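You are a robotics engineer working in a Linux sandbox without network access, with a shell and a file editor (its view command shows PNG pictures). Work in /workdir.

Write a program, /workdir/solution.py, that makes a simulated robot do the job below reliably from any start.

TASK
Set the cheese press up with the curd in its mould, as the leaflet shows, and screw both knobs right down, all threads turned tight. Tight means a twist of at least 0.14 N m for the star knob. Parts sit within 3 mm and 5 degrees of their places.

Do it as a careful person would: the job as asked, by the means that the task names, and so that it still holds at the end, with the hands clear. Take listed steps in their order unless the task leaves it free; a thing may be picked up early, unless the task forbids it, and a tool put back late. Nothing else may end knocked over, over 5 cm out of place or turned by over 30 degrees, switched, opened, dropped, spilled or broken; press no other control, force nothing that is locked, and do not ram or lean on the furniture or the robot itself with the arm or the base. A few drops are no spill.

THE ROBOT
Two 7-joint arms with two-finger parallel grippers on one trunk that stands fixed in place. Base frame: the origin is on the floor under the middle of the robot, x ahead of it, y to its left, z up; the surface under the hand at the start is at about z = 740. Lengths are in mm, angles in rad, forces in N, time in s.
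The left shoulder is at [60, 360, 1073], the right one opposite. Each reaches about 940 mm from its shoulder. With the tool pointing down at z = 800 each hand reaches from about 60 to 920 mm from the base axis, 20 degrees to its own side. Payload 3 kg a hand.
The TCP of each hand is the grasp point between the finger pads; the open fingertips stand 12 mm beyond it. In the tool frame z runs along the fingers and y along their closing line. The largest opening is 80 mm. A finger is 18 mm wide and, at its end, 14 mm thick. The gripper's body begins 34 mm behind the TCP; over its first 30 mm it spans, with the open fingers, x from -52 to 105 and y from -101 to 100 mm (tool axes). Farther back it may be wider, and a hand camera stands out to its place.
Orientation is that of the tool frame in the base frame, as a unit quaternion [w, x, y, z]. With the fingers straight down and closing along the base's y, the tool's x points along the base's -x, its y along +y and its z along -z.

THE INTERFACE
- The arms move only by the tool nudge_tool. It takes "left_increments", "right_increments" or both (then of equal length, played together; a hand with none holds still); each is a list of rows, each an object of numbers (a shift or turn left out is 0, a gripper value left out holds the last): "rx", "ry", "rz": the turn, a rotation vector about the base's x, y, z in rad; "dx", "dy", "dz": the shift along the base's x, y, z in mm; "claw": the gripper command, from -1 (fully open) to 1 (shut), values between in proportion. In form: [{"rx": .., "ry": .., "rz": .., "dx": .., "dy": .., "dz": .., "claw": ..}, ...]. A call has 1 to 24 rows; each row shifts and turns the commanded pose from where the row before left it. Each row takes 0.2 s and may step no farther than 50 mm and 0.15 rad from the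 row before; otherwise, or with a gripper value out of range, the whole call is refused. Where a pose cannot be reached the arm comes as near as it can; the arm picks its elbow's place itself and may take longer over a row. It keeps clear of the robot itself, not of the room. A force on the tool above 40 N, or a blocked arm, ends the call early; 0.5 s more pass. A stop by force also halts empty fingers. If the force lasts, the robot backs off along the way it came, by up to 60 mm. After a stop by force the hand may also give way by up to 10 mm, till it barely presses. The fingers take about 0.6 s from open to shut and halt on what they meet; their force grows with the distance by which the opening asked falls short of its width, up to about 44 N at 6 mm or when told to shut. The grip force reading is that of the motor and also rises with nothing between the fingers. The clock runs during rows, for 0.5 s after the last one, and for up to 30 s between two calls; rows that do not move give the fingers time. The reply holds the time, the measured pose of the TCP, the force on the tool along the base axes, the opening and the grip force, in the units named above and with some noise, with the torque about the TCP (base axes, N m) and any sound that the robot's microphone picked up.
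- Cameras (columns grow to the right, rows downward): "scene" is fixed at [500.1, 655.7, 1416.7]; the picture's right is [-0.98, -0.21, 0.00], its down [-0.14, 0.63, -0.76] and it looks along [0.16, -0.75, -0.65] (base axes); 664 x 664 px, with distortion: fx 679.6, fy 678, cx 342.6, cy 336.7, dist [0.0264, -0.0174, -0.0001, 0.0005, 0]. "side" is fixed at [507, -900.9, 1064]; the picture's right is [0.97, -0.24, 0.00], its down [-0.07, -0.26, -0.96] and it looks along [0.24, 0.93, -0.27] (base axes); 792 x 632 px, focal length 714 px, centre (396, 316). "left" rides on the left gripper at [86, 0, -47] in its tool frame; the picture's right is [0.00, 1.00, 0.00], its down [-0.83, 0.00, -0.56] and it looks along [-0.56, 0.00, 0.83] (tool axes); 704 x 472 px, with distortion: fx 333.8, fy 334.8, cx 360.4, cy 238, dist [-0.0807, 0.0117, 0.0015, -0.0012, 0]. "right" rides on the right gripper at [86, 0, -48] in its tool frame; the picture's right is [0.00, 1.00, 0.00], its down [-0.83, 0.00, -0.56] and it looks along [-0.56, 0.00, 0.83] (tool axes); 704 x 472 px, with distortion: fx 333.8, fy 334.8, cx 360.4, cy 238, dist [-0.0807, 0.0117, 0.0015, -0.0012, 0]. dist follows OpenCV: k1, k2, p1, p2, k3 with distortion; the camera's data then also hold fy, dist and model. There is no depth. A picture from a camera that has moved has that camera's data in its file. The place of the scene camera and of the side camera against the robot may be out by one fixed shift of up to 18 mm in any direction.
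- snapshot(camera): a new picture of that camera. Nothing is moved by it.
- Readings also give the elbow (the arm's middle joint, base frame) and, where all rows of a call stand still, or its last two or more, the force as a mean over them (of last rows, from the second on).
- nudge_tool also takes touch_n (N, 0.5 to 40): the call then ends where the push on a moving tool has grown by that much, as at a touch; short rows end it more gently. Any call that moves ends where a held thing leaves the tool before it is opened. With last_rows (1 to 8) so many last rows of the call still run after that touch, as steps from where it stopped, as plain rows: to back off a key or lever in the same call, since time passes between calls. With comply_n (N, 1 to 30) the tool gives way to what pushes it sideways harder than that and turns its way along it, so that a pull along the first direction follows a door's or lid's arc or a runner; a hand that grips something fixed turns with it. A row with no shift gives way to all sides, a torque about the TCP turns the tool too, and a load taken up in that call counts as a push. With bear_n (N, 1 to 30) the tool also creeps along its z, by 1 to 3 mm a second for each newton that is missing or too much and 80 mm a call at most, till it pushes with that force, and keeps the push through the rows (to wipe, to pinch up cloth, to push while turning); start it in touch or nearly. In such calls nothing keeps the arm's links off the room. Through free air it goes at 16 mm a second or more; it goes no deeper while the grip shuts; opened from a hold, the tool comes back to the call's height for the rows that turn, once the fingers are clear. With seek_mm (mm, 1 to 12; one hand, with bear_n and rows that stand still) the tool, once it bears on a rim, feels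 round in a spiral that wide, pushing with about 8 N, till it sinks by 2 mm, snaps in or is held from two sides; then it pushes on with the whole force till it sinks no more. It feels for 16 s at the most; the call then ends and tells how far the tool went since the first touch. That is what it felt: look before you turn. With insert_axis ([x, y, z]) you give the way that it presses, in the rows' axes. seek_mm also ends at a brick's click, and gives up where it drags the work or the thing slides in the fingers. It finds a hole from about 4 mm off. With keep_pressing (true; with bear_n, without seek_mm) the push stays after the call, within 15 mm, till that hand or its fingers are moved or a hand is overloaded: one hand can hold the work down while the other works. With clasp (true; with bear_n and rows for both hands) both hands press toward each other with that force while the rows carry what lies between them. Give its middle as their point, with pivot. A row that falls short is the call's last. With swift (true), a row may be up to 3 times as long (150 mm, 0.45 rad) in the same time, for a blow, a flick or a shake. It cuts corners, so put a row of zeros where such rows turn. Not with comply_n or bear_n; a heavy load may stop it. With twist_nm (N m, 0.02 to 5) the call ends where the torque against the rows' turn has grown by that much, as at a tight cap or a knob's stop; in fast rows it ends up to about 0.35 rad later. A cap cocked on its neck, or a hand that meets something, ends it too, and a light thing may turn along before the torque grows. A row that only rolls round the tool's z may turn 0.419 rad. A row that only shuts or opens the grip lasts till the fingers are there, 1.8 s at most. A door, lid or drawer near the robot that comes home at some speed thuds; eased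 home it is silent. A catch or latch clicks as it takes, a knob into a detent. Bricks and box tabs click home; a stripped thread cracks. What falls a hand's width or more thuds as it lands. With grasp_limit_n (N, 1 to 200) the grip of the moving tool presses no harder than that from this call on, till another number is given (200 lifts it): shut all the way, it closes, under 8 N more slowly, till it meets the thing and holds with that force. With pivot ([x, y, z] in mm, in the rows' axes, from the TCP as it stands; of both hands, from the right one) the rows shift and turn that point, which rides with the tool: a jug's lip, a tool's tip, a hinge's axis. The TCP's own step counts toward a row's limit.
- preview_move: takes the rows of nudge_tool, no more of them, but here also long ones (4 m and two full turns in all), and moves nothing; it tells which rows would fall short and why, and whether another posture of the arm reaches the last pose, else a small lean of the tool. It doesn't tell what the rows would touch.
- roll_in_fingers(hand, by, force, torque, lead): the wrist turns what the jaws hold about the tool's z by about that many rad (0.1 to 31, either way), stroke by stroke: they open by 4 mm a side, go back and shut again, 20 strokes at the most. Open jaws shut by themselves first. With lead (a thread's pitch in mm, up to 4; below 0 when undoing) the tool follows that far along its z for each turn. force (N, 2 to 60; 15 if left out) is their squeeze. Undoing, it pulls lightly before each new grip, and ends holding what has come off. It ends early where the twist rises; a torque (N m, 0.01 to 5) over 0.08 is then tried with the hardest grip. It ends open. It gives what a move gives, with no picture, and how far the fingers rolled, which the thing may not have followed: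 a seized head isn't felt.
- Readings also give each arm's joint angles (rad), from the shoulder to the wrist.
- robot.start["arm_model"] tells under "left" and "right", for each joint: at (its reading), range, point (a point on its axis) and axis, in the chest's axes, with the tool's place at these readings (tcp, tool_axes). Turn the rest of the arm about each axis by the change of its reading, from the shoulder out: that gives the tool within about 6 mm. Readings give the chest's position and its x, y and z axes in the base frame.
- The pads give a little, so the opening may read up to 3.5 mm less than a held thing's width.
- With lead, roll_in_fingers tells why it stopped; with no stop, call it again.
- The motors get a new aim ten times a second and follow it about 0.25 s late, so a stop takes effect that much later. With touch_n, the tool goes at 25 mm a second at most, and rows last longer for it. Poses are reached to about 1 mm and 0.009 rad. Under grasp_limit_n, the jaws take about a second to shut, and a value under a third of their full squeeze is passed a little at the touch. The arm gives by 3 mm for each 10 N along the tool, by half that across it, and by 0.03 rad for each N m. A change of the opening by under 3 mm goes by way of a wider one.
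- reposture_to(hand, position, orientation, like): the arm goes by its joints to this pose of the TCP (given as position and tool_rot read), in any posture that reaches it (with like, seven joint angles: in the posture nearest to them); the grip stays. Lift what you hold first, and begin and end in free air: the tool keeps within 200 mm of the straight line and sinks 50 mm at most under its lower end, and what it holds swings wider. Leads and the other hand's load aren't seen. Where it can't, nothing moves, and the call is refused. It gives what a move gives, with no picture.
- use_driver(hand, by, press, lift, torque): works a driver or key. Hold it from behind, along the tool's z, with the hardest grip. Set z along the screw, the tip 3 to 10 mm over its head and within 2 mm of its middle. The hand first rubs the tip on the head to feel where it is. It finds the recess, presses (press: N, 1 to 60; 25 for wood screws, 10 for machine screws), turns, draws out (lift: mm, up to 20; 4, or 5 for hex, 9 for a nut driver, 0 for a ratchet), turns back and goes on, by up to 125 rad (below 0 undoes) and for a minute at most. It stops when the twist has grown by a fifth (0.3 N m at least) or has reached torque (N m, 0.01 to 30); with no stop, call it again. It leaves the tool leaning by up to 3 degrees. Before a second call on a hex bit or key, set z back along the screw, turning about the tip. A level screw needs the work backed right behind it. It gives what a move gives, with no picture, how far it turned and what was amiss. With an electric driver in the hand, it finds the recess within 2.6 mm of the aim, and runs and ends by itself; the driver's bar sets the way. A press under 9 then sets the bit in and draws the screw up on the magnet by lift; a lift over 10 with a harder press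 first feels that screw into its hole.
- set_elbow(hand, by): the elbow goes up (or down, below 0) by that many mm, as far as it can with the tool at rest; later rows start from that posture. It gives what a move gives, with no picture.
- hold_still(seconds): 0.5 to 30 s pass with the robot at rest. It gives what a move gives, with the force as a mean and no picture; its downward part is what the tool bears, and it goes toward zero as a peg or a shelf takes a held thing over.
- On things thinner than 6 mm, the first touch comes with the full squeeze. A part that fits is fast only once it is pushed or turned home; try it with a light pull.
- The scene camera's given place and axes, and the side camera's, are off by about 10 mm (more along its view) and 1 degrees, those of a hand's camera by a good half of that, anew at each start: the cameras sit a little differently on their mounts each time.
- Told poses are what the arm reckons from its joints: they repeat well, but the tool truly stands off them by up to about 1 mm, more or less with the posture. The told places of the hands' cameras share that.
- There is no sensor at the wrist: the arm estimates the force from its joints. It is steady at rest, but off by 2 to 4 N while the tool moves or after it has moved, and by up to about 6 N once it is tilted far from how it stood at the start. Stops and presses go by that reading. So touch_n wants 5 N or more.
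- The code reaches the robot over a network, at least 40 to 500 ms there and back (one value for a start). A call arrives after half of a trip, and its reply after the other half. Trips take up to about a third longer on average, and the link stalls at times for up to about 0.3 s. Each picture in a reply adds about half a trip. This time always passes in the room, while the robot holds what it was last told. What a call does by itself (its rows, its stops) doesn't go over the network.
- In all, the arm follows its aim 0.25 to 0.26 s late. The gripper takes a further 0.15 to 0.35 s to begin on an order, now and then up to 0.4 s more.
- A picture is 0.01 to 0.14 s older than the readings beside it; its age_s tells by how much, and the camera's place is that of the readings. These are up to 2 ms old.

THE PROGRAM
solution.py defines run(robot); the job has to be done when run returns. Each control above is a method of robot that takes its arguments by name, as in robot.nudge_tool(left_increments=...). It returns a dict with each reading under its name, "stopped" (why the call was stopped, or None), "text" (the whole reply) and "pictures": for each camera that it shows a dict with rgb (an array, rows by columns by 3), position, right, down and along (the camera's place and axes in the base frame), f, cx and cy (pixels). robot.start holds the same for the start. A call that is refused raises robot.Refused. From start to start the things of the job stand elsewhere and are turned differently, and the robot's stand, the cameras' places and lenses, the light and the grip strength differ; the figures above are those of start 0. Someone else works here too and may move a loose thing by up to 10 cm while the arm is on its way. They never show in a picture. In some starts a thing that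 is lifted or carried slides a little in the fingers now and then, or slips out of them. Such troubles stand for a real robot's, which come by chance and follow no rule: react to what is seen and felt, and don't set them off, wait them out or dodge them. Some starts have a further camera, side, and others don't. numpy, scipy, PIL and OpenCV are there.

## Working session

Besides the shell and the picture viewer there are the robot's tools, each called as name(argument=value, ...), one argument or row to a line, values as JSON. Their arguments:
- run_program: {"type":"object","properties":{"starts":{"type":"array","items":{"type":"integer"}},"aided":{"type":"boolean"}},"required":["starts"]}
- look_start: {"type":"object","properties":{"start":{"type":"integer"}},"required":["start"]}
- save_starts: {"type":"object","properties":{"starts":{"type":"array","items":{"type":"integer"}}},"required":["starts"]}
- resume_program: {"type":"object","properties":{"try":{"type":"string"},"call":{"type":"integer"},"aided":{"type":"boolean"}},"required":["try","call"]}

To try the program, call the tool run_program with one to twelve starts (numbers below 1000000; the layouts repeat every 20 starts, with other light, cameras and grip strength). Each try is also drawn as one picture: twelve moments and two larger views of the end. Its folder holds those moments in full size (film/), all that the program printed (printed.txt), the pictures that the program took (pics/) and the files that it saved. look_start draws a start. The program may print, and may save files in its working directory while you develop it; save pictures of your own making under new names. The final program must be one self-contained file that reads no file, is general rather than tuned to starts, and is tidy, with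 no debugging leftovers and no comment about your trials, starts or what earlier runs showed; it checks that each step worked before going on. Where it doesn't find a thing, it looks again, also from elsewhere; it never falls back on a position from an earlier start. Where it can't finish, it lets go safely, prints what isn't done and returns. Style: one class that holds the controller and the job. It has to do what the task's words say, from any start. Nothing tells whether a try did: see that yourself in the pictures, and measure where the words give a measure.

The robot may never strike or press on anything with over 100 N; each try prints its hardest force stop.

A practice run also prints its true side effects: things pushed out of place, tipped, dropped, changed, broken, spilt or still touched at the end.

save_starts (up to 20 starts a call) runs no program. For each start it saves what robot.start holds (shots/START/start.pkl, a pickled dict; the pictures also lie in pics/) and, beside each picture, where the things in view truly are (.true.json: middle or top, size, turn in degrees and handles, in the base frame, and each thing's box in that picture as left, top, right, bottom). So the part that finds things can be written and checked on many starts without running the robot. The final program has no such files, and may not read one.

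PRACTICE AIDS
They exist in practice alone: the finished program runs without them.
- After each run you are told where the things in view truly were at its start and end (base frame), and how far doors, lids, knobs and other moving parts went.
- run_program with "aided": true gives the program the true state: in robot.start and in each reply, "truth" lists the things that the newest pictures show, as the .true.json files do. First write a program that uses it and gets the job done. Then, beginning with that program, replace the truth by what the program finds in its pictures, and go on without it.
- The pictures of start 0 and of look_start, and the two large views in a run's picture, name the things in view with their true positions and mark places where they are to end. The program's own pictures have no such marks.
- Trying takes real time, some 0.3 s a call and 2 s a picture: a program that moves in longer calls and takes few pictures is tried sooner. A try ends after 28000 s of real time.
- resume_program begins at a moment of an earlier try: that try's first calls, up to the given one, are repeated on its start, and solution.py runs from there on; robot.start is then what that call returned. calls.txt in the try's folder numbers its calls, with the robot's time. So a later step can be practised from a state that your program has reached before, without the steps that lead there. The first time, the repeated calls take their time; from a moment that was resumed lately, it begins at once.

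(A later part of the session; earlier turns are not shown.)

```bash
cd /workdir && sed -n 330,600p src/e_plan.py
```

```text
        leg = cheapest({first: taking[first]}, {first: set_downs(without, first, kind, spot, grips.poses)})
        if leg.cost + 4 < best.cost:
            leg.cost += 4 + cheapest({hand: picks(without, hand, kind, spot) for hand in SIDES}, seating).cost
            if leg.cost < best.cost:
                best, leg.spot = leg, spot
    return best


def plan_clearing(parts, centres, things, bare, snags):
    """How to take one of these parts that lies close to the centres to a free spot well away; None if none does."""
    def distance(pose):
        return min(np.linalg.norm((pose - centre)[:2, 3]) for centre in centres)

    for part in sorted((part for part in parts if distance(part.pose) < 210), key=lambda part: distance(part.pose)):
        kind, others = part.kind, [thing for thing in things if thing is not part]
        scene, without = relief(things, snags), relief(others, snags)
        taking = {hand: picks(scene, hand, kind, part.pose) for hand in SIDES}
        spots = [spot for spot in free_spots(without, kind, others, bare) if distance(spot) > 270 and spot[0, 3] < 740]
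        for spot in sorted(spots, key=lambda spot: np.linalg.norm((spot - part.pose)[:2, 3]))[:60:3]:
            plan = cheapest(taking, {hand: set_downs(without, hand, kind, spot, GRIPS[kind].poses) for hand in SIDES})
            if plan.cost < 16:
                plan.part, plan.spot = part, spot
                return plan
    return None


def rim_grips(part):
    """Tool poses that hold a fallen part across its widest rim, with the closing line level."""
    shape, found = SHAPES[part.kind], []
    rim = shape.skin[np.linalg.norm(shape.skin[:, :2], axis=1) > 0.95 * shape.radius, 2]
    lowest, inset = carry(part.pose, shape.skin)[:, 2].min(), min(6, np.ptp(rim) / 2)
    sides = part.pose @ FULL_CIRCLE[::3]
    for side in sides[np.abs(sides[:, 2, 1]) < 0.3]:
        for along, lean in itertools.product(np.unique(steps(rim.min() + inset, rim.max() - inset, 12)), range(-48, 49, 8)):
            x, y, z = carry(part.pose, along * Z)
            facing = turn(math.atan2(-side[0, 1], side[1, 1]) * Z)
            found.append(shift(x, y, lowest) @ facing @ grip_pose(max(1.5, z - lowest - 8), lean * DEG))
    return np.array(found)


def plan_righting(part, others, bare, snags):
    """How to take a fallen part and tip it, so that it comes to stand, or to lie more nearly so, or at least handier."""
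    kind, width, tools = part.kind, 2 * SHAPES[part.kind].radius, rim_grips(part)
    scene, without, now = relief([part, *others], snags), relief(others, snags), way_of(kind, part.pose)
    aims = [(way.tip + share * way.basin, 6 * share ** 2 + 10 * math.sqrt(way.tip))
            for way in RESTS[kind] if way.tip < now.tip for share in (0, 0.35, 0.7, 1)]
    aims += [(math.pi - tip, cost) for tip, cost in aims if kind in EITHER_WAY_UP] + [(now.tip, 45)]
    options = []
    for tool, (tip, cost), sign in itertools.product(tools, aims, (-1, 1)):
        angle = sign * tip - math.atan2(part.pose[:3, 2] @ np.cross(tool[:3, 1], Z), part.pose[2, 2])
        if (turn(angle * tool[:3, 1]) @ tool)[2, 2] < -0.55:
            options.append((tool, stance(kind, turn(angle * tool[:3, 1]) @ part.pose), cost))
    tools, stances, extra = (np.array(column) for column in zip(*options))
    opening, taking, best = min(80, width + 14), {}, Record(cost=math.inf)
    for hand in SIDES:
        costs, needs = judge(scene, hand, tools, opening, 2, 1.0, 60)
        taking[hand] = Record(tools=tools, costs=costs + extra, rises=needs, openings=np.full(len(tools), opening))
    spots = [spot for spot in free_spots(without, "mould" if width > 30 else "pusher", others, bare) if spot[0, 3] > 600]
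    spots, grips = sorted(spots, key=lambda spot: np.linalg.norm((spot - part.pose)[:2, 3])), stances @ inverse(part.pose) @ tools
    for spot in spots[::len(spots) // 24 + 1]:
        plan = cheapest(taking, {hand: set_downs(without, hand, kind, spot, grips, width) for hand in SIDES})
        if plan.cost < best.cost - 1.5:
            best, plan.spot, plan.stance, plan.width = plan, spot, stances[plan.grip], width
    return best


def moved(things, change):
    return [Record(kind=thing.kind, pose=change @ thing.pose) for thing in things]


def pick_cost(part, others, snags):
    scene = relief([part, *others], snags)
    if way_of(part.kind, part.pose).tip:
        steep = [tool for tool in rim_grips(part) if tool[2, 2] > -0.93]
        return min(judge(scene, hand, np.array(steep), 2 * SHAPES[part.kind].radius + 14, 2, 1.0, 60)[0].min() for hand in SIDES)
    return min(picks(scene, hand, part.kind, part.pose).costs.min() for hand in SIDES)


def best_hold(scene, path, tools, opening):
    """The cost, the hand and the one of these tool poses that go along with a path of changes best."""
    best = Record(cost=math.inf)
    for hand in SIDES:
        some = tools[np.isfinite(strain(hand, tools) + strain(hand, path[-1] @ tools))]
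        if len(some):
            costs = judge_turns(scene, hand, np.array(path[:0:-3] + path[:1]), some, opening, 0, 0, 45).costs.max(0)
            if costs.min() < best.cost:
                best = Record(cost=costs.min(), hand=hand, tool=some[costs.argmin()], opening=opening, path=path)
    return best


def slides(part, others, bare):
    """The paths, in small steps, along which a part can slide without meeting anything."""
    scene, outline = relief(others), carry(part.pose, footprint(part.kind))
    paths, seen = [[shift()]], {(0, 0)}
    for path in paths:
        ground = ground_under(carry(path[-1], outline), others).max()
        for step in ((-1, 0), (0, -1), (0, 1), (-1, -1), (-1, 1)) if len(path) < 32 else ():
            place = tuple(np.rint(path[-1][:2, 3] / 10) + step)
            change = shift(*np.multiply(place, 10))
            cells = map_cells(carry(change, outline))
            if (place not in seen and bare[cells].mean() > 0.75
                    and scene.maps[min(len(path) - 1, 1)][cells].max() < ground + 1.5):
                seen.add(place)
                paths.append([*path, change])
    return paths[1:]


# Where the fingertips press on the flat parts to draw them along.
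PRESS_POINTS = {"tray": circle(43, 13, gap=22)[:, :3], "oak bar": lattice(steps(-84, 84, 28), [0], [17.7]),
                "red bar": lattice(steps(-84, 84, 28), [0], [11.7])}


def plan_drag(part, others, bare, snags):
    """How to draw a flat part along the ground, by pressing on it, toward a place where it is easier to take;
    None if there is no way."""
    kind, scene, grips = part.kind, relief(others, snags), GRIPS[part.kind]
    leans = (FULL_CIRCLE[::2, None] @ np.array([grip_pose(0, lean * DEG) for lean in range(0, 55, 6)])).reshape(-1, 4, 4)
    presses = np.vstack([shift(*point) @ leans for point in carry(part.pose, PRESS_POINTS[kind])])
    level = shift(*part.pose[:3, 3]) @ turn(heading(part.pose) * Z) @ grips.turns[:, None] @ grips.poses[::2]

    def rough_cost(path):
        costs = np.minimum(*(strain(hand, path[-1] @ level.reshape(-1, 4, 4)) for hand in SIDES))
        return (costs.reshape(level.shape[:2]) + grips.costs[::2]).min() + len(path) / 6

    def cost(path):
        there = Record(kind=kind, pose=resting(kind, RESTS[kind][0], path[-1] @ part.pose, others, (0, 0)))
        return pick_cost(there, others, snags) + len(path) / 6

    limit = min(pick_cost(part, others, snags), 30) - 10
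    paths = sorted(slides(part, others, bare), key=rough_cost)[:40:2] if limit > 0 else []
    for path in itertools.takewhile(lambda path: cost(path) < limit, sorted(paths, key=cost)):
        for end in range(len(path), min(len(path) - 1, 4), -3):
            hold = best_hold(scene, path[:end], presses, 4)
            if hold.cost < 16:
                return hold
    return None


def trailing(base, x, bearing):
    """How the base moves, step by step, while its rod at x is drawn at this bearing and its other end trails."""
    rod, outward = carry(base, (x, 0, 0)), np.sign(x) * base[:3, 0]
    pull, tail = carry(turn(bearing * Z), outward), rod - 210 * outward
    for distance in range(0, 181, 10):
        hitch = rod + distance * pull
        way = unit(hitch - tail)
        tail = hitch - 210 * way
        yield shift(*hitch) @ turn((math.atan2(way[1], way[0]) - math.atan2(outward[1], outward[0])) * Z) @ shift(*-rod)


def tows(base, rods, scene, bare):
    """Where the base gets to by one tow at these rods, then by two and by three: a list of journeys for each."""
    outline = carry(base, rectangle(109.8, 67.2, 0, 4.0)[:, :3])

    def crowding(change):
        cells = map_cells(carry(change, outline))
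        return ((scene.maps[2][cells] > TABLE + 2).sum() + 5 * (scene.maps[0][cells] > TABLE + 2).sum()
                + (~bare[cells]).sum() / 20)

    journeys, seen, allowed = [Record(change=shift(), length=0, first=None)], set(), crowding(shift()) + 1.5
    for _ in range(3):
        starts, journeys = journeys[::len(journeys) // 100 + 1], []
        for start, x, bearing in itertools.product(starts, rods, range(-120, 121, 20)):
            changes = (change @ start.change for change in trailing(start.change @ base, x, bearing * DEG))
            path = list(itertools.takewhile(lambda change: crowding(change) < allowed, changes))
            for end in range(len(path) - 1, 1, -2):
                place = tuple(np.rint(carry(path[end] @ base, lattice(RODS, [0], [0]))[:, :2].ravel() / 16))
                if place not in seen:
                    seen.add(place)
                    journeys.append(Record(change=path[end], length=start.length + 100 + 10 * end,
                                           first=start.first or Record(x=x, path=path[:end + 1])))
        yield journeys


def plan_tow(press, rods, part, seat, others, bare, snags):
    """How to begin drawing the press by these rods to where the part is easier to take and to fit
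    and the knobs are easier to turn; None if there is no such place."""
    base, scene, alone, kind = press[0].pose, relief([part, *others], snags), relief(press), part.kind
    opening, takes = min(80, HANDLING[kind].width + 9), {}
    tools = (part.pose @ GRIPS[kind].turns[:, None] @ GRIPS[kind].poses).reshape(-1, 4, 4)
    tools = rim_grips(part) if way_of(kind, part.pose).tip else tools
    for hand in SIDES:
        costs = judge(scene, hand, tools, opening, 4, 0.5, 60)[0]
        takes[hand] = tools[np.argsort(costs)[:min(24, np.isfinite(costs).sum())]]

    def rough_cost(journey):
        alone.frame = inverse(journey.change)
        taking = [judge(alone, hand, tools, opening, 4, 0.5, 0)[0].min() for hand, tools in takes.items() if len(tools)]
        far = [min(np.linalg.norm(carry(journey.change @ base, (x, 0, 0))[:2] - shoulder[:2])
                   for shoulder in SHOULDERS.values()) for x in RODS]
        return min([30, *taking]) + np.maximum(np.subtract(far, 760), 0).sum() / 15 + journey.length / 100

    def hardship(change):
        things = [*moved(press, change), *others]
        around = relief(things, snags)
        costs = [pick_cost(part, things, snags),
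                 min(seatings(around, hand, kind, change @ seat).costs.min() for hand in SIDES)]
        costs += [plan_strokes(around, change @ base @ shift(x, 0, KNOB_DOWN)).cost for x in rods]
        return np.minimum(costs, 40) @ (1, 1, 0.5, 0.5)[:len(costs)]

    leans = np.array([grip_pose(ROD_TOP - 16, lean * DEG) for lean in range(-12, 25, 6)])
    grips, best, limit = (FULL_CIRCLE[::3, None] @ leans).reshape(-1, 4, 4), None, hardship(shift()) - 5
    for journeys in tows(base, rods, scene, bare):
        for journey in sorted(journeys, key=rough_cost)[:30:2]:
            cost = hardship(journey.change) + journey.length / 100
            hold = best_hold(scene, journey.first.path, base @ shift(journey.first.x) @ grips, 30) if cost < limit else None
            if hold and cost + hold.cost / 4 < limit:
                best, limit, hold.x = hold, cost + hold.cost / 4, journey.first.x
        if best and limit < 22:
            break
    return best


def sweep(hand, start, goal, count):
    """Tool poses from start to goal: round the shoulder, and with a roll that the wrist's range allows."""
    ends = []
    for tool, roll in zip((start, goal), SIDES[hand] * posture(hand, np.array([start, goal])).roll):
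        x, y, z = tool[:3, 3] - SHOULDERS[hand]
        bearing = math.atan2(y, x)
        local = turn(-bearing * Z) @ tool
        lean = turn_between(-Z, local[:3, 2])
        twist = roll + wrap(heading(inverse(lean) @ local @ DOWN) - roll)
        ends.append(np.r_[bearing, math.hypot(x, y), z, twist, turn_vector(lean)])
    return np.array([shift(*SHOULDERS[hand]) @ turn(e[0] * Z) @ shift(e[1], 0, e[2]) @ turn(e[4:]) @ turn(e[3] * Z) @ DOWN
                     for e in np.linspace(*ends, count)])


def arch(heights):
    """The lowest line without a hollow that lies over these heights."""
    line_, places = np.array(heights, float), np.arange(len(heights))
    for a, b in itertools.combinations(places, 2):
        line_[a:b + 1] = np.maximum(line_[a:b + 1], np.interp(places[a:b + 1], (a, b), (heights[a], heights[b])))
    return line_


def within_reach(hand, tools, stretch=LONGEST_STRETCH):
    """The tool poses, drawn toward the shoulder where the arm would have to stretch farther than that."""
    tools = np.array(tools)
    for _ in range(3):
        excess = np.maximum(posture(hand, tools).stretch - stretch, 0)
        tools[:, :3, 3] -= excess[:, None] * unit((tools[:, :3, 3] - SHOULDERS[hand]) * (1, 1, 0))
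    return tools


def straight_up(hand, tool, height):
    """Poses from the tool's up by that height, as straight as the arm's reach allows."""
    heights = steps(0, height, 30)
    return within_reach(hand, raised([tool] * len(heights), heights), max(LONGEST_STRETCH, *posture(hand, tool[None]).stretch))


def route(scene, hand, start, goal, opening, load, floor):
    """Tool poses from over the start to over the goal, clear of everything, with nothing under the floor."""
    turning = np.ptp(posture(hand, np.array([start, goal])).roll) + angle_between(start[:3, 2], goal[:3, 2])
    tools = sweep(hand, start, goal, int(max(np.linalg.norm((goal - start)[:2, 3]) / 14, turning / 0.1)) + 2)
    lowest = finger_points(opening) if load is None else np.vstack([finger_points(opening), load])
    heights = np.full(len(tools), -math.inf)
    heights[[0, -1]] = start[2, 3], goal[2, 3]
    for _ in range(5):
        need = np.maximum(rises(scene, hand, tools, opening, load)[3] + 12, floor - spread_out(tools, lowest)[..., 2].min(1))
        need = np.pad(tools[:, 2, 3] + need, 1, "edge")
        heights = arch(np.max([heights, need[:-2], need[1:-1], need[2:]], 0))
        tools[:, 2, 3] = heights
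        if posture(hand, tools).stretch.max() < LONGEST_STRETCH + 0.5:
            break
        tools = within_reach(hand, tools)
    return tools
```

```bash
cd /workdir && cat src/a_geom.py src/b_models.py
```

```text
"""Assembles the cheese press as its leaflet shows and screws both knobs down.

Every thing is known by a small solid model. Models are fitted to the edges in the hand
cameras' pictures, both where they lie and while they are held; grips and paths are chosen
against the same models. Lengths are in mm, angles in rad, poses are 4 x 4 matrices.
"""
import collections
import contextlib
import itertools
import math
from types import SimpleNamespace as Record

import cv2
import numpy as np
from numpy.linalg import inv as inverse
from scipy.optimize import linprog
from scipy.spatial.transform import Rotation

# ---------------------------------------------------------------- geometry

X, Y, Z = np.eye(3)
DEG = math.pi / 180


def unit(v):
    return v / np.maximum(np.linalg.norm(v, axis=-1, keepdims=True), 1e-9)


def wrap(angle):
    return (angle + math.pi) % (2 * math.pi) - math.pi


def shift(x=0.0, y=0.0, z=0.0):
    pose = np.eye(4)
    pose[:3, 3] = x, y, z
    return pose


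def turn(vector):
    pose = np.eye(4)
    pose[:3, :3] = cv2.Rodrigues(np.array(vector, float))[0]
    return pose


def turn_between(a, b):
    """The shortest turn that takes direction a to direction b."""
    axis = np.cross(a, b)
    return turn(unit(axis) * math.atan2(np.linalg.norm(axis), np.dot(a, b)))


def turn_vector(pose):
    return Rotation.from_matrix(pose[:3, :3]).as_rotvec()


def angle_between(a, b):
    return math.atan2(np.linalg.norm(np.cross(a, b)), np.dot(a, b))


def carry(pose, points):
    return np.asarray(points, float) @ pose[:3, :3].T + pose[:3, 3]


def nudged(pose, change):
    """The pose shifted by change[:3] and turned about its own origin by change[3:6]."""
    moved = turn(change[3:6]) @ pose
    moved[:3, 3] = pose[:3, 3] + change[:3]
    return moved


def difference(start, end):
    """The change for which nudged(start, change) is end."""
    return np.r_[end[:3, 3] - start[:3, 3], turn_vector(end @ inverse(start))]


def heading(pose):
    return math.atan2(pose[1, 0], pose[0, 0])


FULL_CIRCLE = np.array([turn(angle * DEG * Z) for angle in range(0, 360, 10)])


# ---------------------------------------------------------------- solid models

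def circle(radius, z, x=0.0, y=0.0, gap=2.0):
    """Points and tangents along a level circle."""
    angles = np.linspace(0, 2 * math.pi, max(10, int(2 * math.pi * radius / gap)), endpoint=False)
    cos, sin = np.cos(angles), np.sin(angles)
    return np.c_[x + radius * cos, y + radius * sin, z + 0 * cos, -sin, cos, 0 * cos]


def line(a, b, gap=2.0):
    """Points and tangents along a straight edge."""
    a, b = np.array(a, float), np.array(b, float)
    count = max(2, int(np.linalg.norm(b - a) / gap))
    share = (np.arange(count)[:, None] + 0.5) / count
    return np.c_[a + share * (b - a), np.tile(unit(b - a), (count, 1))]


def rectangle(half_x, half_y, z, gap):
    corners = [(half_x, half_y, z), (-half_x, half_y, z), (-half_x, -half_y, z), (half_x, -half_y, z)]
    return np.vstack([line(corners[k - 1], corners[k], gap) for k in range(4)])


def block_edges(half_x, half_y, low, high, gap):
    posts = [line((x, y, low), (x, y, high), gap) for x in (-half_x, half_x) for y in (-half_y, half_y)]
    return np.vstack([rectangle(half_x, half_y, low, gap), rectangle(half_x, half_y, high, gap)] + posts)


def steps(low, high, gap):
    return np.linspace(low, high, max(2, math.ceil(abs(high - low) / gap) + 1))


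def box_skin(low, high, gap):
    """Points all over the faces of a box."""
    spans = [steps(a, b, gap) for a, b in zip(low, high)]
    faces = [np.meshgrid(*[span[[0, -1]] if k == axis else span for k, span in enumerate(spans)]) for axis in range(3)]
    return np.vstack([np.stack(face, -1).reshape(-1, 3) for face in faces])


def tube_skin(x, y, bore, outer, low, high, gap):
    """Points all over the ends and the outer wall of a tube."""
    rings = [(r, z) for r in steps(bore, outer, gap) for z in (low, high)] + [(outer, z) for z in steps(low, high, gap)]
    return np.vstack([circle(r, z, x, y, gap)[:, :3] for r, z in rings])


def model(edges, tubes=(), boxes=(), walls=(), wire=None, **facts):
    """tubes: x, y, bore radius, outer radius, low z, high z. boxes: low corner, high corner.
    walls: x, y, radius, low z, high z of the round walls whose outline shows against the ground.
    wire: points and tangents along the middle of a spring's wire."""
    skin = [tube_skin(*tube, 1.5) for tube in tubes] + [box_skin(*box, 1.8) for box in boxes]
    return Record(edges=np.vstack(edges), tubes=np.array(tubes, float).reshape(-1, 6), walls=list(walls), wire=wire,
                  boxes=np.array(boxes, float).reshape(-1, 2, 3), skin=np.vstack(skin or [np.zeros((0, 3))]), **facts)


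def star(radius, z):
    angles = np.linspace(0, 2 * math.pi, 60, endpoint=False)
    reach = radius + 1.45 * np.cos(6 * angles)
    points = np.c_[reach * np.cos(angles), reach * np.sin(angles), z + 0 * angles]
    return np.c_[points, unit(np.roll(points, -1, 0) - np.roll(points, 1, 0))]


def coil(radius, heights):
    """A spring's wire, by its heights after 0, 1, 6 and 7 turns."""
    turns = np.linspace(0, 7, 182)
    points = np.c_[radius * np.cos(2 * math.pi * turns), radius * np.sin(2 * math.pi * turns),
                   np.interp(turns, (0, 1, 6, 7), heights)]
    return model([np.zeros((0, 6))], wire=np.c_[points, unit(np.gradient(points, axis=0))])


def six_around(radius):
    return [(radius * math.cos(k * math.pi / 3), radius * math.sin(k * math.pi / 3)) for k in range(6)]


def beside_spout(edges):
    return edges[(edges[:, 1] > 0) | (np.abs(edges[:, 0]) > 12)]


def bar_model(half_x, half_y, height):
    return model([block_edges(half_x, half_y, 0, height, 4.0)]
                 + [circle(4.9, z, x, gap=1.3) for x in RODS for z in (0, height)],
                 boxes=[((-half_x, -half_y, 0), (half_x, half_y, height))], height=height, radius=100.0)


def board_model(half_x, half_y, pegs=()):
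    """The pegs are too faint to tell which way round a board lies, so they count at both sides."""
    return model([rectangle(half_x, half_y, 7.7, 8.0)], [(k * x, k * y, 0, 3.6, 8, 20) for x, y in pegs for k in (-1, 1)],
                 [((-half_x, -half_y, 0), (half_x, half_y, 7.7))], height=8.0, radius=175.0)


WIRE = 1.55
RODS, ROD_TOP, DECK = (-80.0, 80.0), 205.5, 22.5
BASE_PINS = [(-15, -55), (15, -55), (-39.7, 39.7), (39.7, 39.7)]
SPOUT = [line((x, -53, 10), (x, -72, 10)) for x in (-11, -8, 8, 11)] + [line((-10.5, -74, 3), (10.5, -74, 3))]
TRAY_TUBES = [(0, 0, 48.9, 52, 0, 17.1), (0, 0, 0, 52, 0, 3)] + [(x, y, 0, r, 0, z) for x, y in six_around(35.5)
                                                                 for r, z in ((2.7, 8), (1.4, 9.5))]
TRAY_MARKS = model(SPOUT + [circle(2.7, z, x, y, 1.5) for x, y in six_around(35.5) for z in (3, 8)], TRAY_TUBES,
                   walls=[(x, y, 2.7, 3, 8) for x, y in six_around(35.5)])
COIL = coil(6.3, (1.55, 3.75, 26.25, 28.45))

# Each origin is the middle of the underside. The tray's spout and the base's close pins lie along -y.
SHAPES = {
    "base": model(
        [rectangle(109.8, 67.2, 22.2, 6.0)] + [circle(2.9, DECK, x, y) for x, y in BASE_PINS]
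        + [circle(r, z, x) for x in RODS for r, z in ((3.0, 205.3), (3.9, 179.7), (7.8, 25.2))],
        [(x, 0, 0, r, DECK, z) for x in RODS for r, z in ((3.9, 203.8), (3.0, 205.3), (7.8, 25.2))]
        + [(x, y, 0, 2.9, DECK, 30.5) for x, y in BASE_PINS], [((-109.8, -67.2, 0), (109.8, 67.2, 22.2))],
        [(x, 0, 3.9, low, high) for x in RODS for low, high in ((30, 179), (181, 203))],
        height=DECK, radius=130.0),
    "rod top": model([circle(3.0, 205.3, gap=0.8), circle(3.9, 203.8, gap=0.8), circle(3.9, 179.7, gap=1.0)],
                     [(0, 0, 0, 3.9, 150, 203.8), (0, 0, 0, 3.0, 150, 205.3)],
                     walls=[(0, 0, 3.9, 181, 203), (0, 0, 3.9, 160, 179)], height=ROD_TOP, radius=4.0),
    "tray": model(
        [beside_spout(circle(r, z, gap=gap)) for r, z, gap in ((52, 17.1, 3), (48.9, 17.1, 3), (52, 0, 6), (48.9, 3, 8))]
        + SPOUT + [circle(2.7, 8, x, y)[::2] for x, y in six_around(35.5)], TRAY_TUBES,
        [((-11, -74, 0), (11, -50, 3)), ((-11, -72, 0), (-8, -50, 10)), ((8, -72, 0), (11, -50, 10))],
        [(0, 0, 52, 0, 17)], height=17.1, radius=75.0),
    "mould": model([circle(r, z) for r in (32, 29.3) for z in (0, 64)], [(0, 0, 29.3, 32, 0, 64)],
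                   walls=[(0, 0, 32, 0, 64)], height=64.0, radius=32.0),
    "curd": model([circle(24, 48), circle(27.1, 45), circle(27.1, 2.8)],
                  [(0, 0, 0, 27.1, 2.8, 45), (0, 0, 0, 24, 0, 48)], walls=[(0, 0, 27.1, 3, 45)], height=48.0, radius=27.0),
    "follower": model([circle(28, 7.4), circle(28, 1), circle(6.7, 27.6), circle(7.9, 26), circle(7.9, 7.4)],
                      [(0, 0, 0, 28, 0.9, 7.4), (0, 0, 0, 7.9, 0, 26), (0, 0, 0, 6.7, 0, 27.6)],
                      walls=[(0, 0, 28, 1, 7.4), (0, 0, 7.9, 8, 26)], height=27.6, radius=28.0),
    "pusher": model([circle(r, z, gap=1.5) for r, z in ((17.8, 35), (8.5, 34.3), (17.8, 0), (8.5, 0.7))],
                    [(0, 0, 8.5, 17.8, 0.7, 34.3), (0, 0, 9.3, 17.8, 0, 35)], walls=[(0, 0, 17.8, 0, 35)],
                    height=35.0, radius=18.0),
    "oak bar": bar_model(97.7, 20.0, 17.7),
    "spring": model([circle(r, z, gap=1.3) for r, z in ((7.8, 28), (4.8, 28), (7.8, 2), (4.8, 2))],
                    [(0, 0, 4.8, 7.8, 2, 28)], walls=[(0, 0, 7.8, 2, 28)], height=30.0, radius=8.0),
    "red bar": bar_model(95.9, 11.9, 11.7),
    "collar": model([circle(r, z, gap=1.0) for r, low in ((11, 0), (5.5, 0), (4.5, 1.1)) for z in (low, 9 - low)],
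                    [(0, 0, 4.5, 11, 1.1, 7.9), (0, 0, 5.5, 11, 0, 9)], walls=[(0, 0, 11, 0, 9)],
                    height=9.0, radius=11.0),
    "knob": model([star(15, 18.8), star(16.5, 17.2), star(16.5, 7.2)]
                  + [circle(r, z, gap=1.3) for r, z in ((7.55, 18.8), (4.25, 18), (8.7, 0))],
                  [(0, 0, 5.2, 15, 7.2, 18.4), (0, 0, 4.25, 8.7, 0, 18)]
                  + [(x, y, 0, 5, 7.2, 17.2) for x, y in six_around(12.9)],
                  walls=[(0, 0, 8.7, 0, 7)], height=18.8, radius=18.0),
    "square board": board_model(124.8, 124.8),
    "peg board": board_model(114.9, 129.8, [(-80, -30), (-25, -30)]),
    "leaflet": model([line((0, -218, 0), (0, 218, 0), 8.0)] + [line((0, y, 0), (200, y, 0), 8.0) for y in (-218, 218)],
                     boxes=[((0, -218, -3), (320, 218, 0))], height=0.0, radius=220.0),
}


def pad_marks(opening):
    """The edges of the dark finger pads, in the tool's frame."""
    marks = [((8.75, 9.2, -4.5), (8.75, 9.2, 7.5)), ((7.75, 8.26, -5.66), (-7.75, 8.26, -5.66)),
             ((-8.75, 1, -5.66), (-8.75, 7.5, -5.66)), ((6.34, 1, 11.24), (6.34, 8.5, 11.24)),
             ((-8.75, -0.13, -4.5), (-8.75, -0.13, 0))]
    return model([line(*[(x, side * (opening / 2 + y), z) for x, y, z in mark], gap=1.0)
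                  for side in (-1, 1) for mark in marks])


def fingers(opening):
    """The two fingers as boxes in the tool's frame."""
    boxes = []
    for side, (half, inner, outer, back, front) in itertools.product((-1, 1), (
            (8.8, 0, 14, -5.7, 9.5), (6.8, 0, 14, 9.5, 12.2), (9.5, 8, 21, -14, -5.7), (10.5, 13, 27, -34, -14))):
        near, far = sorted((side * (opening / 2 + inner), side * (opening / 2 + outer)))
        boxes.append(((-half, near, back), (half, far, front)))
    return Record(tubes=np.zeros((0, 6)), boxes=np.array(boxes), wire=None)
```

```bash
cd /workdir && cat src/c_vision.py
```

```text
# ---------------------------------------------------------------- fitting models to pictures

CAMERA_MOUNT = shift(86, 0, -47.5) @ turn(-0.5973 * Y) @ turn(math.pi / 2 * Z)
OPPONENT = np.array([[1 / 3, 1 / 3, 1 / 3], [0.9, -0.9, 0.0], [0.35, 0.35, -0.7]], np.float32)


def make_view(hand, picture, position, opening):
    """A picture in brightness and two colour channels, with the pose of the tool that took it."""
    axes = np.array([picture["right"], picture["down"], picture["along"]], float).T
    tool = shift(*position)
    tool[:3, :3] = Rotation.from_matrix(axes @ CAMERA_MOUNT[:3, :3].T).as_matrix()
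    image = cv2.transform(np.asarray(picture["rgb"], np.float32), OPPONENT)
    image[..., 1:] = cv2.GaussianBlur(image[..., 1:], (0, 0), 0.7)
    return Record(hand=hand, tool=tool, opening=opening, image=image, camera=tool @ CAMERA_MOUNT, load=[],
                  focus=np.array([picture["f"], picture.get("fy", picture["f"])]),
                  centre=np.array([picture["cx"], picture["cy"]]),
                  dist=np.array(picture.get("dist", np.zeros(5)), float))


def project(view, points):
    """Pixels of points given in the camera's frame."""
    depth = np.maximum(points[..., 2], 1.0)
    x, y = np.clip(points[..., 0] / depth, -2, 2), np.clip(points[..., 1] / depth, -2, 2)
    k1, k2, p1, p2, k3 = view.dist
    r2 = x * x + y * y
    radial = 1 + r2 * (k1 + r2 * (k2 + r2 * k3))
    return np.stack([x * radial + 2 * p1 * x * y + p2 * (r2 + 2 * x * x),
                     y * radial + 2 * p2 * x * y + p1 * (r2 + 2 * y * y)], -1) * view.focus + view.centre


def in_picture(view, pixels, margin=4):
    rows, columns = view.image.shape[:2]
    return ((pixels[..., 0] > margin) & (pixels[..., 0] < columns - 1 - margin)
            & (pixels[..., 1] > margin) & (pixels[..., 1] < rows - 1 - margin))


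def sample(view, pixels):
    return cv2.remap(view.image, pixels.astype(np.float32), None, cv2.INTER_LINEAR, borderMode=cv2.BORDER_REPLICATE)


def hidden(shape, points, eye, grown=-0.15):
    """Which points the shape hides from the eye; all three are in the shape's frame."""
    ray = eye - points
    length = np.linalg.norm(ray, axis=1)
    ray = ray / length[:, None]
    ray[np.abs(ray) < 1e-9] = 1e-9
    blocked = np.zeros(len(points), bool)
    for low, high in shape.boxes:
        a, b = (low - grown - points) / ray, (high + grown - points) / ray
        blocked |= np.minimum(np.maximum(a, b).min(1), length) > np.maximum(np.minimum(a, b).max(1), 0) + 0.2
    flat = np.maximum((ray[:, :2] ** 2).sum(1), 1e-12)
    for x, y, bore, outer, low, high in shape.tubes:
        offset = points[:, :2] - (x, y)
        middle = -(offset * ray[:, :2]).sum(1) / flat
        miss = (offset ** 2).sum(1) - middle ** 2 * flat
        half = np.sqrt(np.maximum((outer + grown) ** 2 - miss, 0) / flat)
        a, b = (low - grown - points[:, 2]) / ray[:, 2], (high + grown - points[:, 2]) / ray[:, 2]
        enter = np.maximum(np.maximum(np.minimum(a, b), middle - half), 0)
        leave = np.minimum(np.minimum(np.maximum(a, b), middle + half), length)
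        inside = leave - enter
        if bore > 0:
            half = np.sqrt(np.maximum((bore - grown) ** 2 - miss, 0) / flat)
            inside -= np.maximum(np.minimum(leave, middle + half) - np.maximum(enter, middle - half), 0)
        blocked |= inside > 0.2
    if shape.wire is not None:
        middles = shape.wire[:, :3]
        ahead = ray @ middles.T - (ray * points).sum(1, keepdims=True)
        apart = (points ** 2).sum(1, keepdims=True) - 2 * points @ middles.T + (middles ** 2).sum(1)
        blocked |= ((ahead > 0) & (apart - ahead ** 2 < (WIRE + grown) ** 2)).any(1)
    return blocked


def edges_from(shape, eye):
    """The shape's sharp edges and the outlines of its round walls, as they stand for this eye."""
    found = [shape.edges]
    if shape.wire is not None:
        across = WIRE * unit(np.cross(shape.wire[:, 3:], eye - shape.wire[:, :3]))
        found += [shape.wire + np.c_[side * across, 0 * across] for side in (-1, 1)]
    for x, y, radius, low, high in shape.walls:
        bearing = math.atan2(eye[1] - y, eye[0] - x)
        spread = math.acos(min(1.0, radius / max(math.hypot(eye[0] - x, eye[1] - y), 1e-6)))
        for angle in (bearing - spread, bearing + spread) if spread > 0.3 else ():
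            foot = (x + radius * math.cos(angle), y + radius * math.sin(angle))
            found.append(line((*foot, low), (*foot, high), max(1.0, (high - low) / 20)))
    return np.vstack(found)


def trace(view, shape, pose, blockers, reach):
    """Looks across each visible edge of the shape for edges in the picture, up to reach pixels off.
    pose is the shape's, and blockers are (shape, pose) pairs, all in the camera's frame."""
    eye = inverse(pose)[:3, 3]
    edges = edges_from(shape, eye)
    edges = edges[~hidden(shape, edges[:, :3], eye)]
    points = carry(pose, edges[:, :3])
    pixels = project(view, points)
    along = project(view, points + 0.1 * edges[:, 3:] @ pose[:3, :3].T) - pixels
    scale = np.linalg.norm(along, axis=1) * points[:, 2] / (0.1 * view.focus[0])
    keep = in_picture(view, pixels) & (points[:, 2] > 20) & (scale > 0.3)
    for other, where in blockers:
        back = inverse(where)
        keep &= ~hidden(other, carry(back, points), back[:3, 3], 0.4)
    if keep.sum() < 6:
        return None
    pixels, along = pixels[keep], unit(along[keep])
    normals = along[:, ::-1] * (1, -1)
    offsets = np.arange(-reach - 1, reach + 1.01, 0.5)
    grid = pixels[:, None] + offsets[:, None] * normals[:, None]
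    profile = sum(sample(view, grid + side * along[:, None]) for side in (-0.9, 0.0, 0.9)) / 3
    slope = np.linalg.norm(profile[:, 3:] - profile[:, :-3], axis=2) / 1.5
    contrast = slope / (0.5 * (profile[:, 3:, 0] + profile[:, :-3, 0]) + 30)
    left, middle, right = slope[:, :-2], slope[:, 1:-1], slope[:, 2:]
    nearby = cv2.dilate(slope, np.ones((1, 11), np.uint8))[:, 1:-1]
    strength = contrast[:, 1:-1] ** 2
    strength = strength / (strength + 0.03 ** 2) * ((middle > left) & (middle >= right) & (middle > 0.35 * nearby))
    places = offsets[2:-3] + 0.25 + 0.25 * (right - left) / np.maximum(2 * middle - left - right, 1e-6)
    best = np.argsort(-strength, axis=1)[:, :6]
    return Record(points=edges[keep, :3], pixels=pixels, normals=normals, reach=reach,
                  places=np.take_along_axis(places, best, 1), strength=np.take_along_axis(strength, best, 1))


def linearise(sights, change, reach):
    """Traces every sight, and gives how far each edge point moves across its edge for each parameter."""
    traces = []
    for sight in sights:
        pose = sight.pose(change)
        found = trace(sight.view, sight.shape, pose, sight.blockers, reach)
        if found is None:
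            continue
        found.rates = np.zeros((len(found.points), len(change)))
        for k in sight.depends:
            moved = carry(sight.pose(change + 1e-4 * np.eye(len(change))[k]), found.points)
            found.rates[:, k] = ((project(sight.view, moved) - found.pixels) * found.normals).sum(1) / 1e-4
        traces.append(found)
    if not traces:
        return None
    joined = {key: np.vstack([getattr(t, key) for t in traces]) for key in ("rates", "places", "strength")}
    weights = np.concatenate([np.full(len(t.points), min(1.0, 40 / len(t.points))) for t in traces])
    return Record(weights=weights, **joined)


def agreement(traced, step, width):
    """For each edge point and picture edge near it, how well they meet after a step of the parameters."""
    misses = (traced.rates @ step)[:, None] - traced.places
    return misses, traced.strength * np.exp(-0.5 * (misses / width) ** 2)


def search(sights, change, spread, reach):
    """A random search for the parameters that lay most edge points on picture edges."""
    draws = np.random.default_rng(0).standard_normal((5, 700, len(change)))
    for scale, width in ((1.0, 1.6), (0.4, 1.2)):
        traced = linearise(sights, change, reach)
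        if traced is None:
            break
        offsets = np.arange(-reach, reach + 0.01, 0.5)
        table = (traced.strength[:, :, None] * np.exp(-0.5 * ((offsets - traced.places[:, :, None]) / width) ** 2))
        table = np.pad(table.max(1) - 0.5 * table.max(1).mean(1, keepdims=True), ((0, 0), (1, 1)))
        seeds, rows = np.zeros((1, len(change))), np.arange(len(table))
        for draw, narrowing in zip(draws, (0.7, 0.35, 0.2, 0.1, 0.05)):
            steps = np.vstack([seeds, np.resize(seeds, draw.shape) + draw * spread * scale * narrowing])
            cells = np.clip(np.rint(2 * (steps @ traced.rates.T + reach) + 1), 0, table.shape[1] - 1).astype(int)
            score = table[rows, cells].mean(1) - 0.004 * (((change + steps) / spread) ** 2).sum(1)
            seeds = steps[np.argsort(-score)[:max(1, int(60 * narrowing))]]
        change = change + seeds[0]
    return change


def fit(sights, spread, reach=0, change=None):
    """Fits parameters, each known to about its spread, so that the models' edges meet the pictures'.
    Gives them and the share of the visible edge points that then lie on an edge."""
    spread = np.maximum(np.array(spread, float), 1e-6)
    change = np.zeros(len(spread)) if change is None else change
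    if reach:
        change = search(sights, change, spread, reach)
    for widths in ((2.0, 1.5, 1.2, 1.0), (1.0, 0.8, 0.7, 0.6), (0.6, 0.6, 0.6)):
        traced = linearise(sights, change, 5)
        if traced is None:
            return change, 0.0
        step = np.zeros(len(spread))
        for width in widths:
            misses, meets = agreement(traced, step, width)
            shares = meets / (meets.sum(1, keepdims=True) + 0.15) * (traced.weights / (0.6 * width) ** 2)[:, None]
            normal = traced.rates.T @ (traced.rates * shares.sum(1, keepdims=True)) + np.diag(spread ** -2.0)
            step -= np.linalg.solve(normal, traced.rates.T @ (shares * misses).sum(1) + (change + step) / spread ** 2)
        change = change + step
    return change, float(agreement(traced, step, 0.8)[1].max(1).sum() / (len(traced.places) + 3))


def fit_widely(sights, spread, tries, enough, reach=12):
    """Fits from several starting points, until one gives a good enough share. Gives the best."""
    seeds = np.random.default_rng(1).uniform(-1.8, 1.8, (tries, len(spread))) * spread
    best = None
    for seed in seeds * np.minimum(1, np.arange(tries) / 4)[:, None]:
        found = fit(sights, spread, reach, seed)
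        if best is None or found[1] > best[1] + 0.02:
            best = found
        if best[1] >= enough:
            break
    return best


def pad_sight(view, mount, first=0):
    """The finger pads in a view; six parameters from the first on move the camera on its mount."""
    return Record(view=view, shape=pad_marks(view.opening), blockers=[], depends=range(first, first + 6),
                  pose=lambda change: inverse(nudged(mount, change[first:first + 6])))


def mount_from_pads(views):
    """How a camera sits on its hand, by where it sees the finger pads."""
    sights, found = [pad_sight(view, CAMERA_MOUNT) for view in views], []
    for size, tries in ((5, 60), (9, 300), (15, 1200)):
        spread = np.array([size, 0.7 * size, size, 0.007, 0.007, 0.007])
        found.append(fit(sights, spread, 0, fit_widely(sights[::2], spread, tries, 0.85, 16)[0]))
        if found[-1][1] > 0.8:
            break
    return nudged(CAMERA_MOUNT, max(found, key=lambda entry: entry[1])[0])
```

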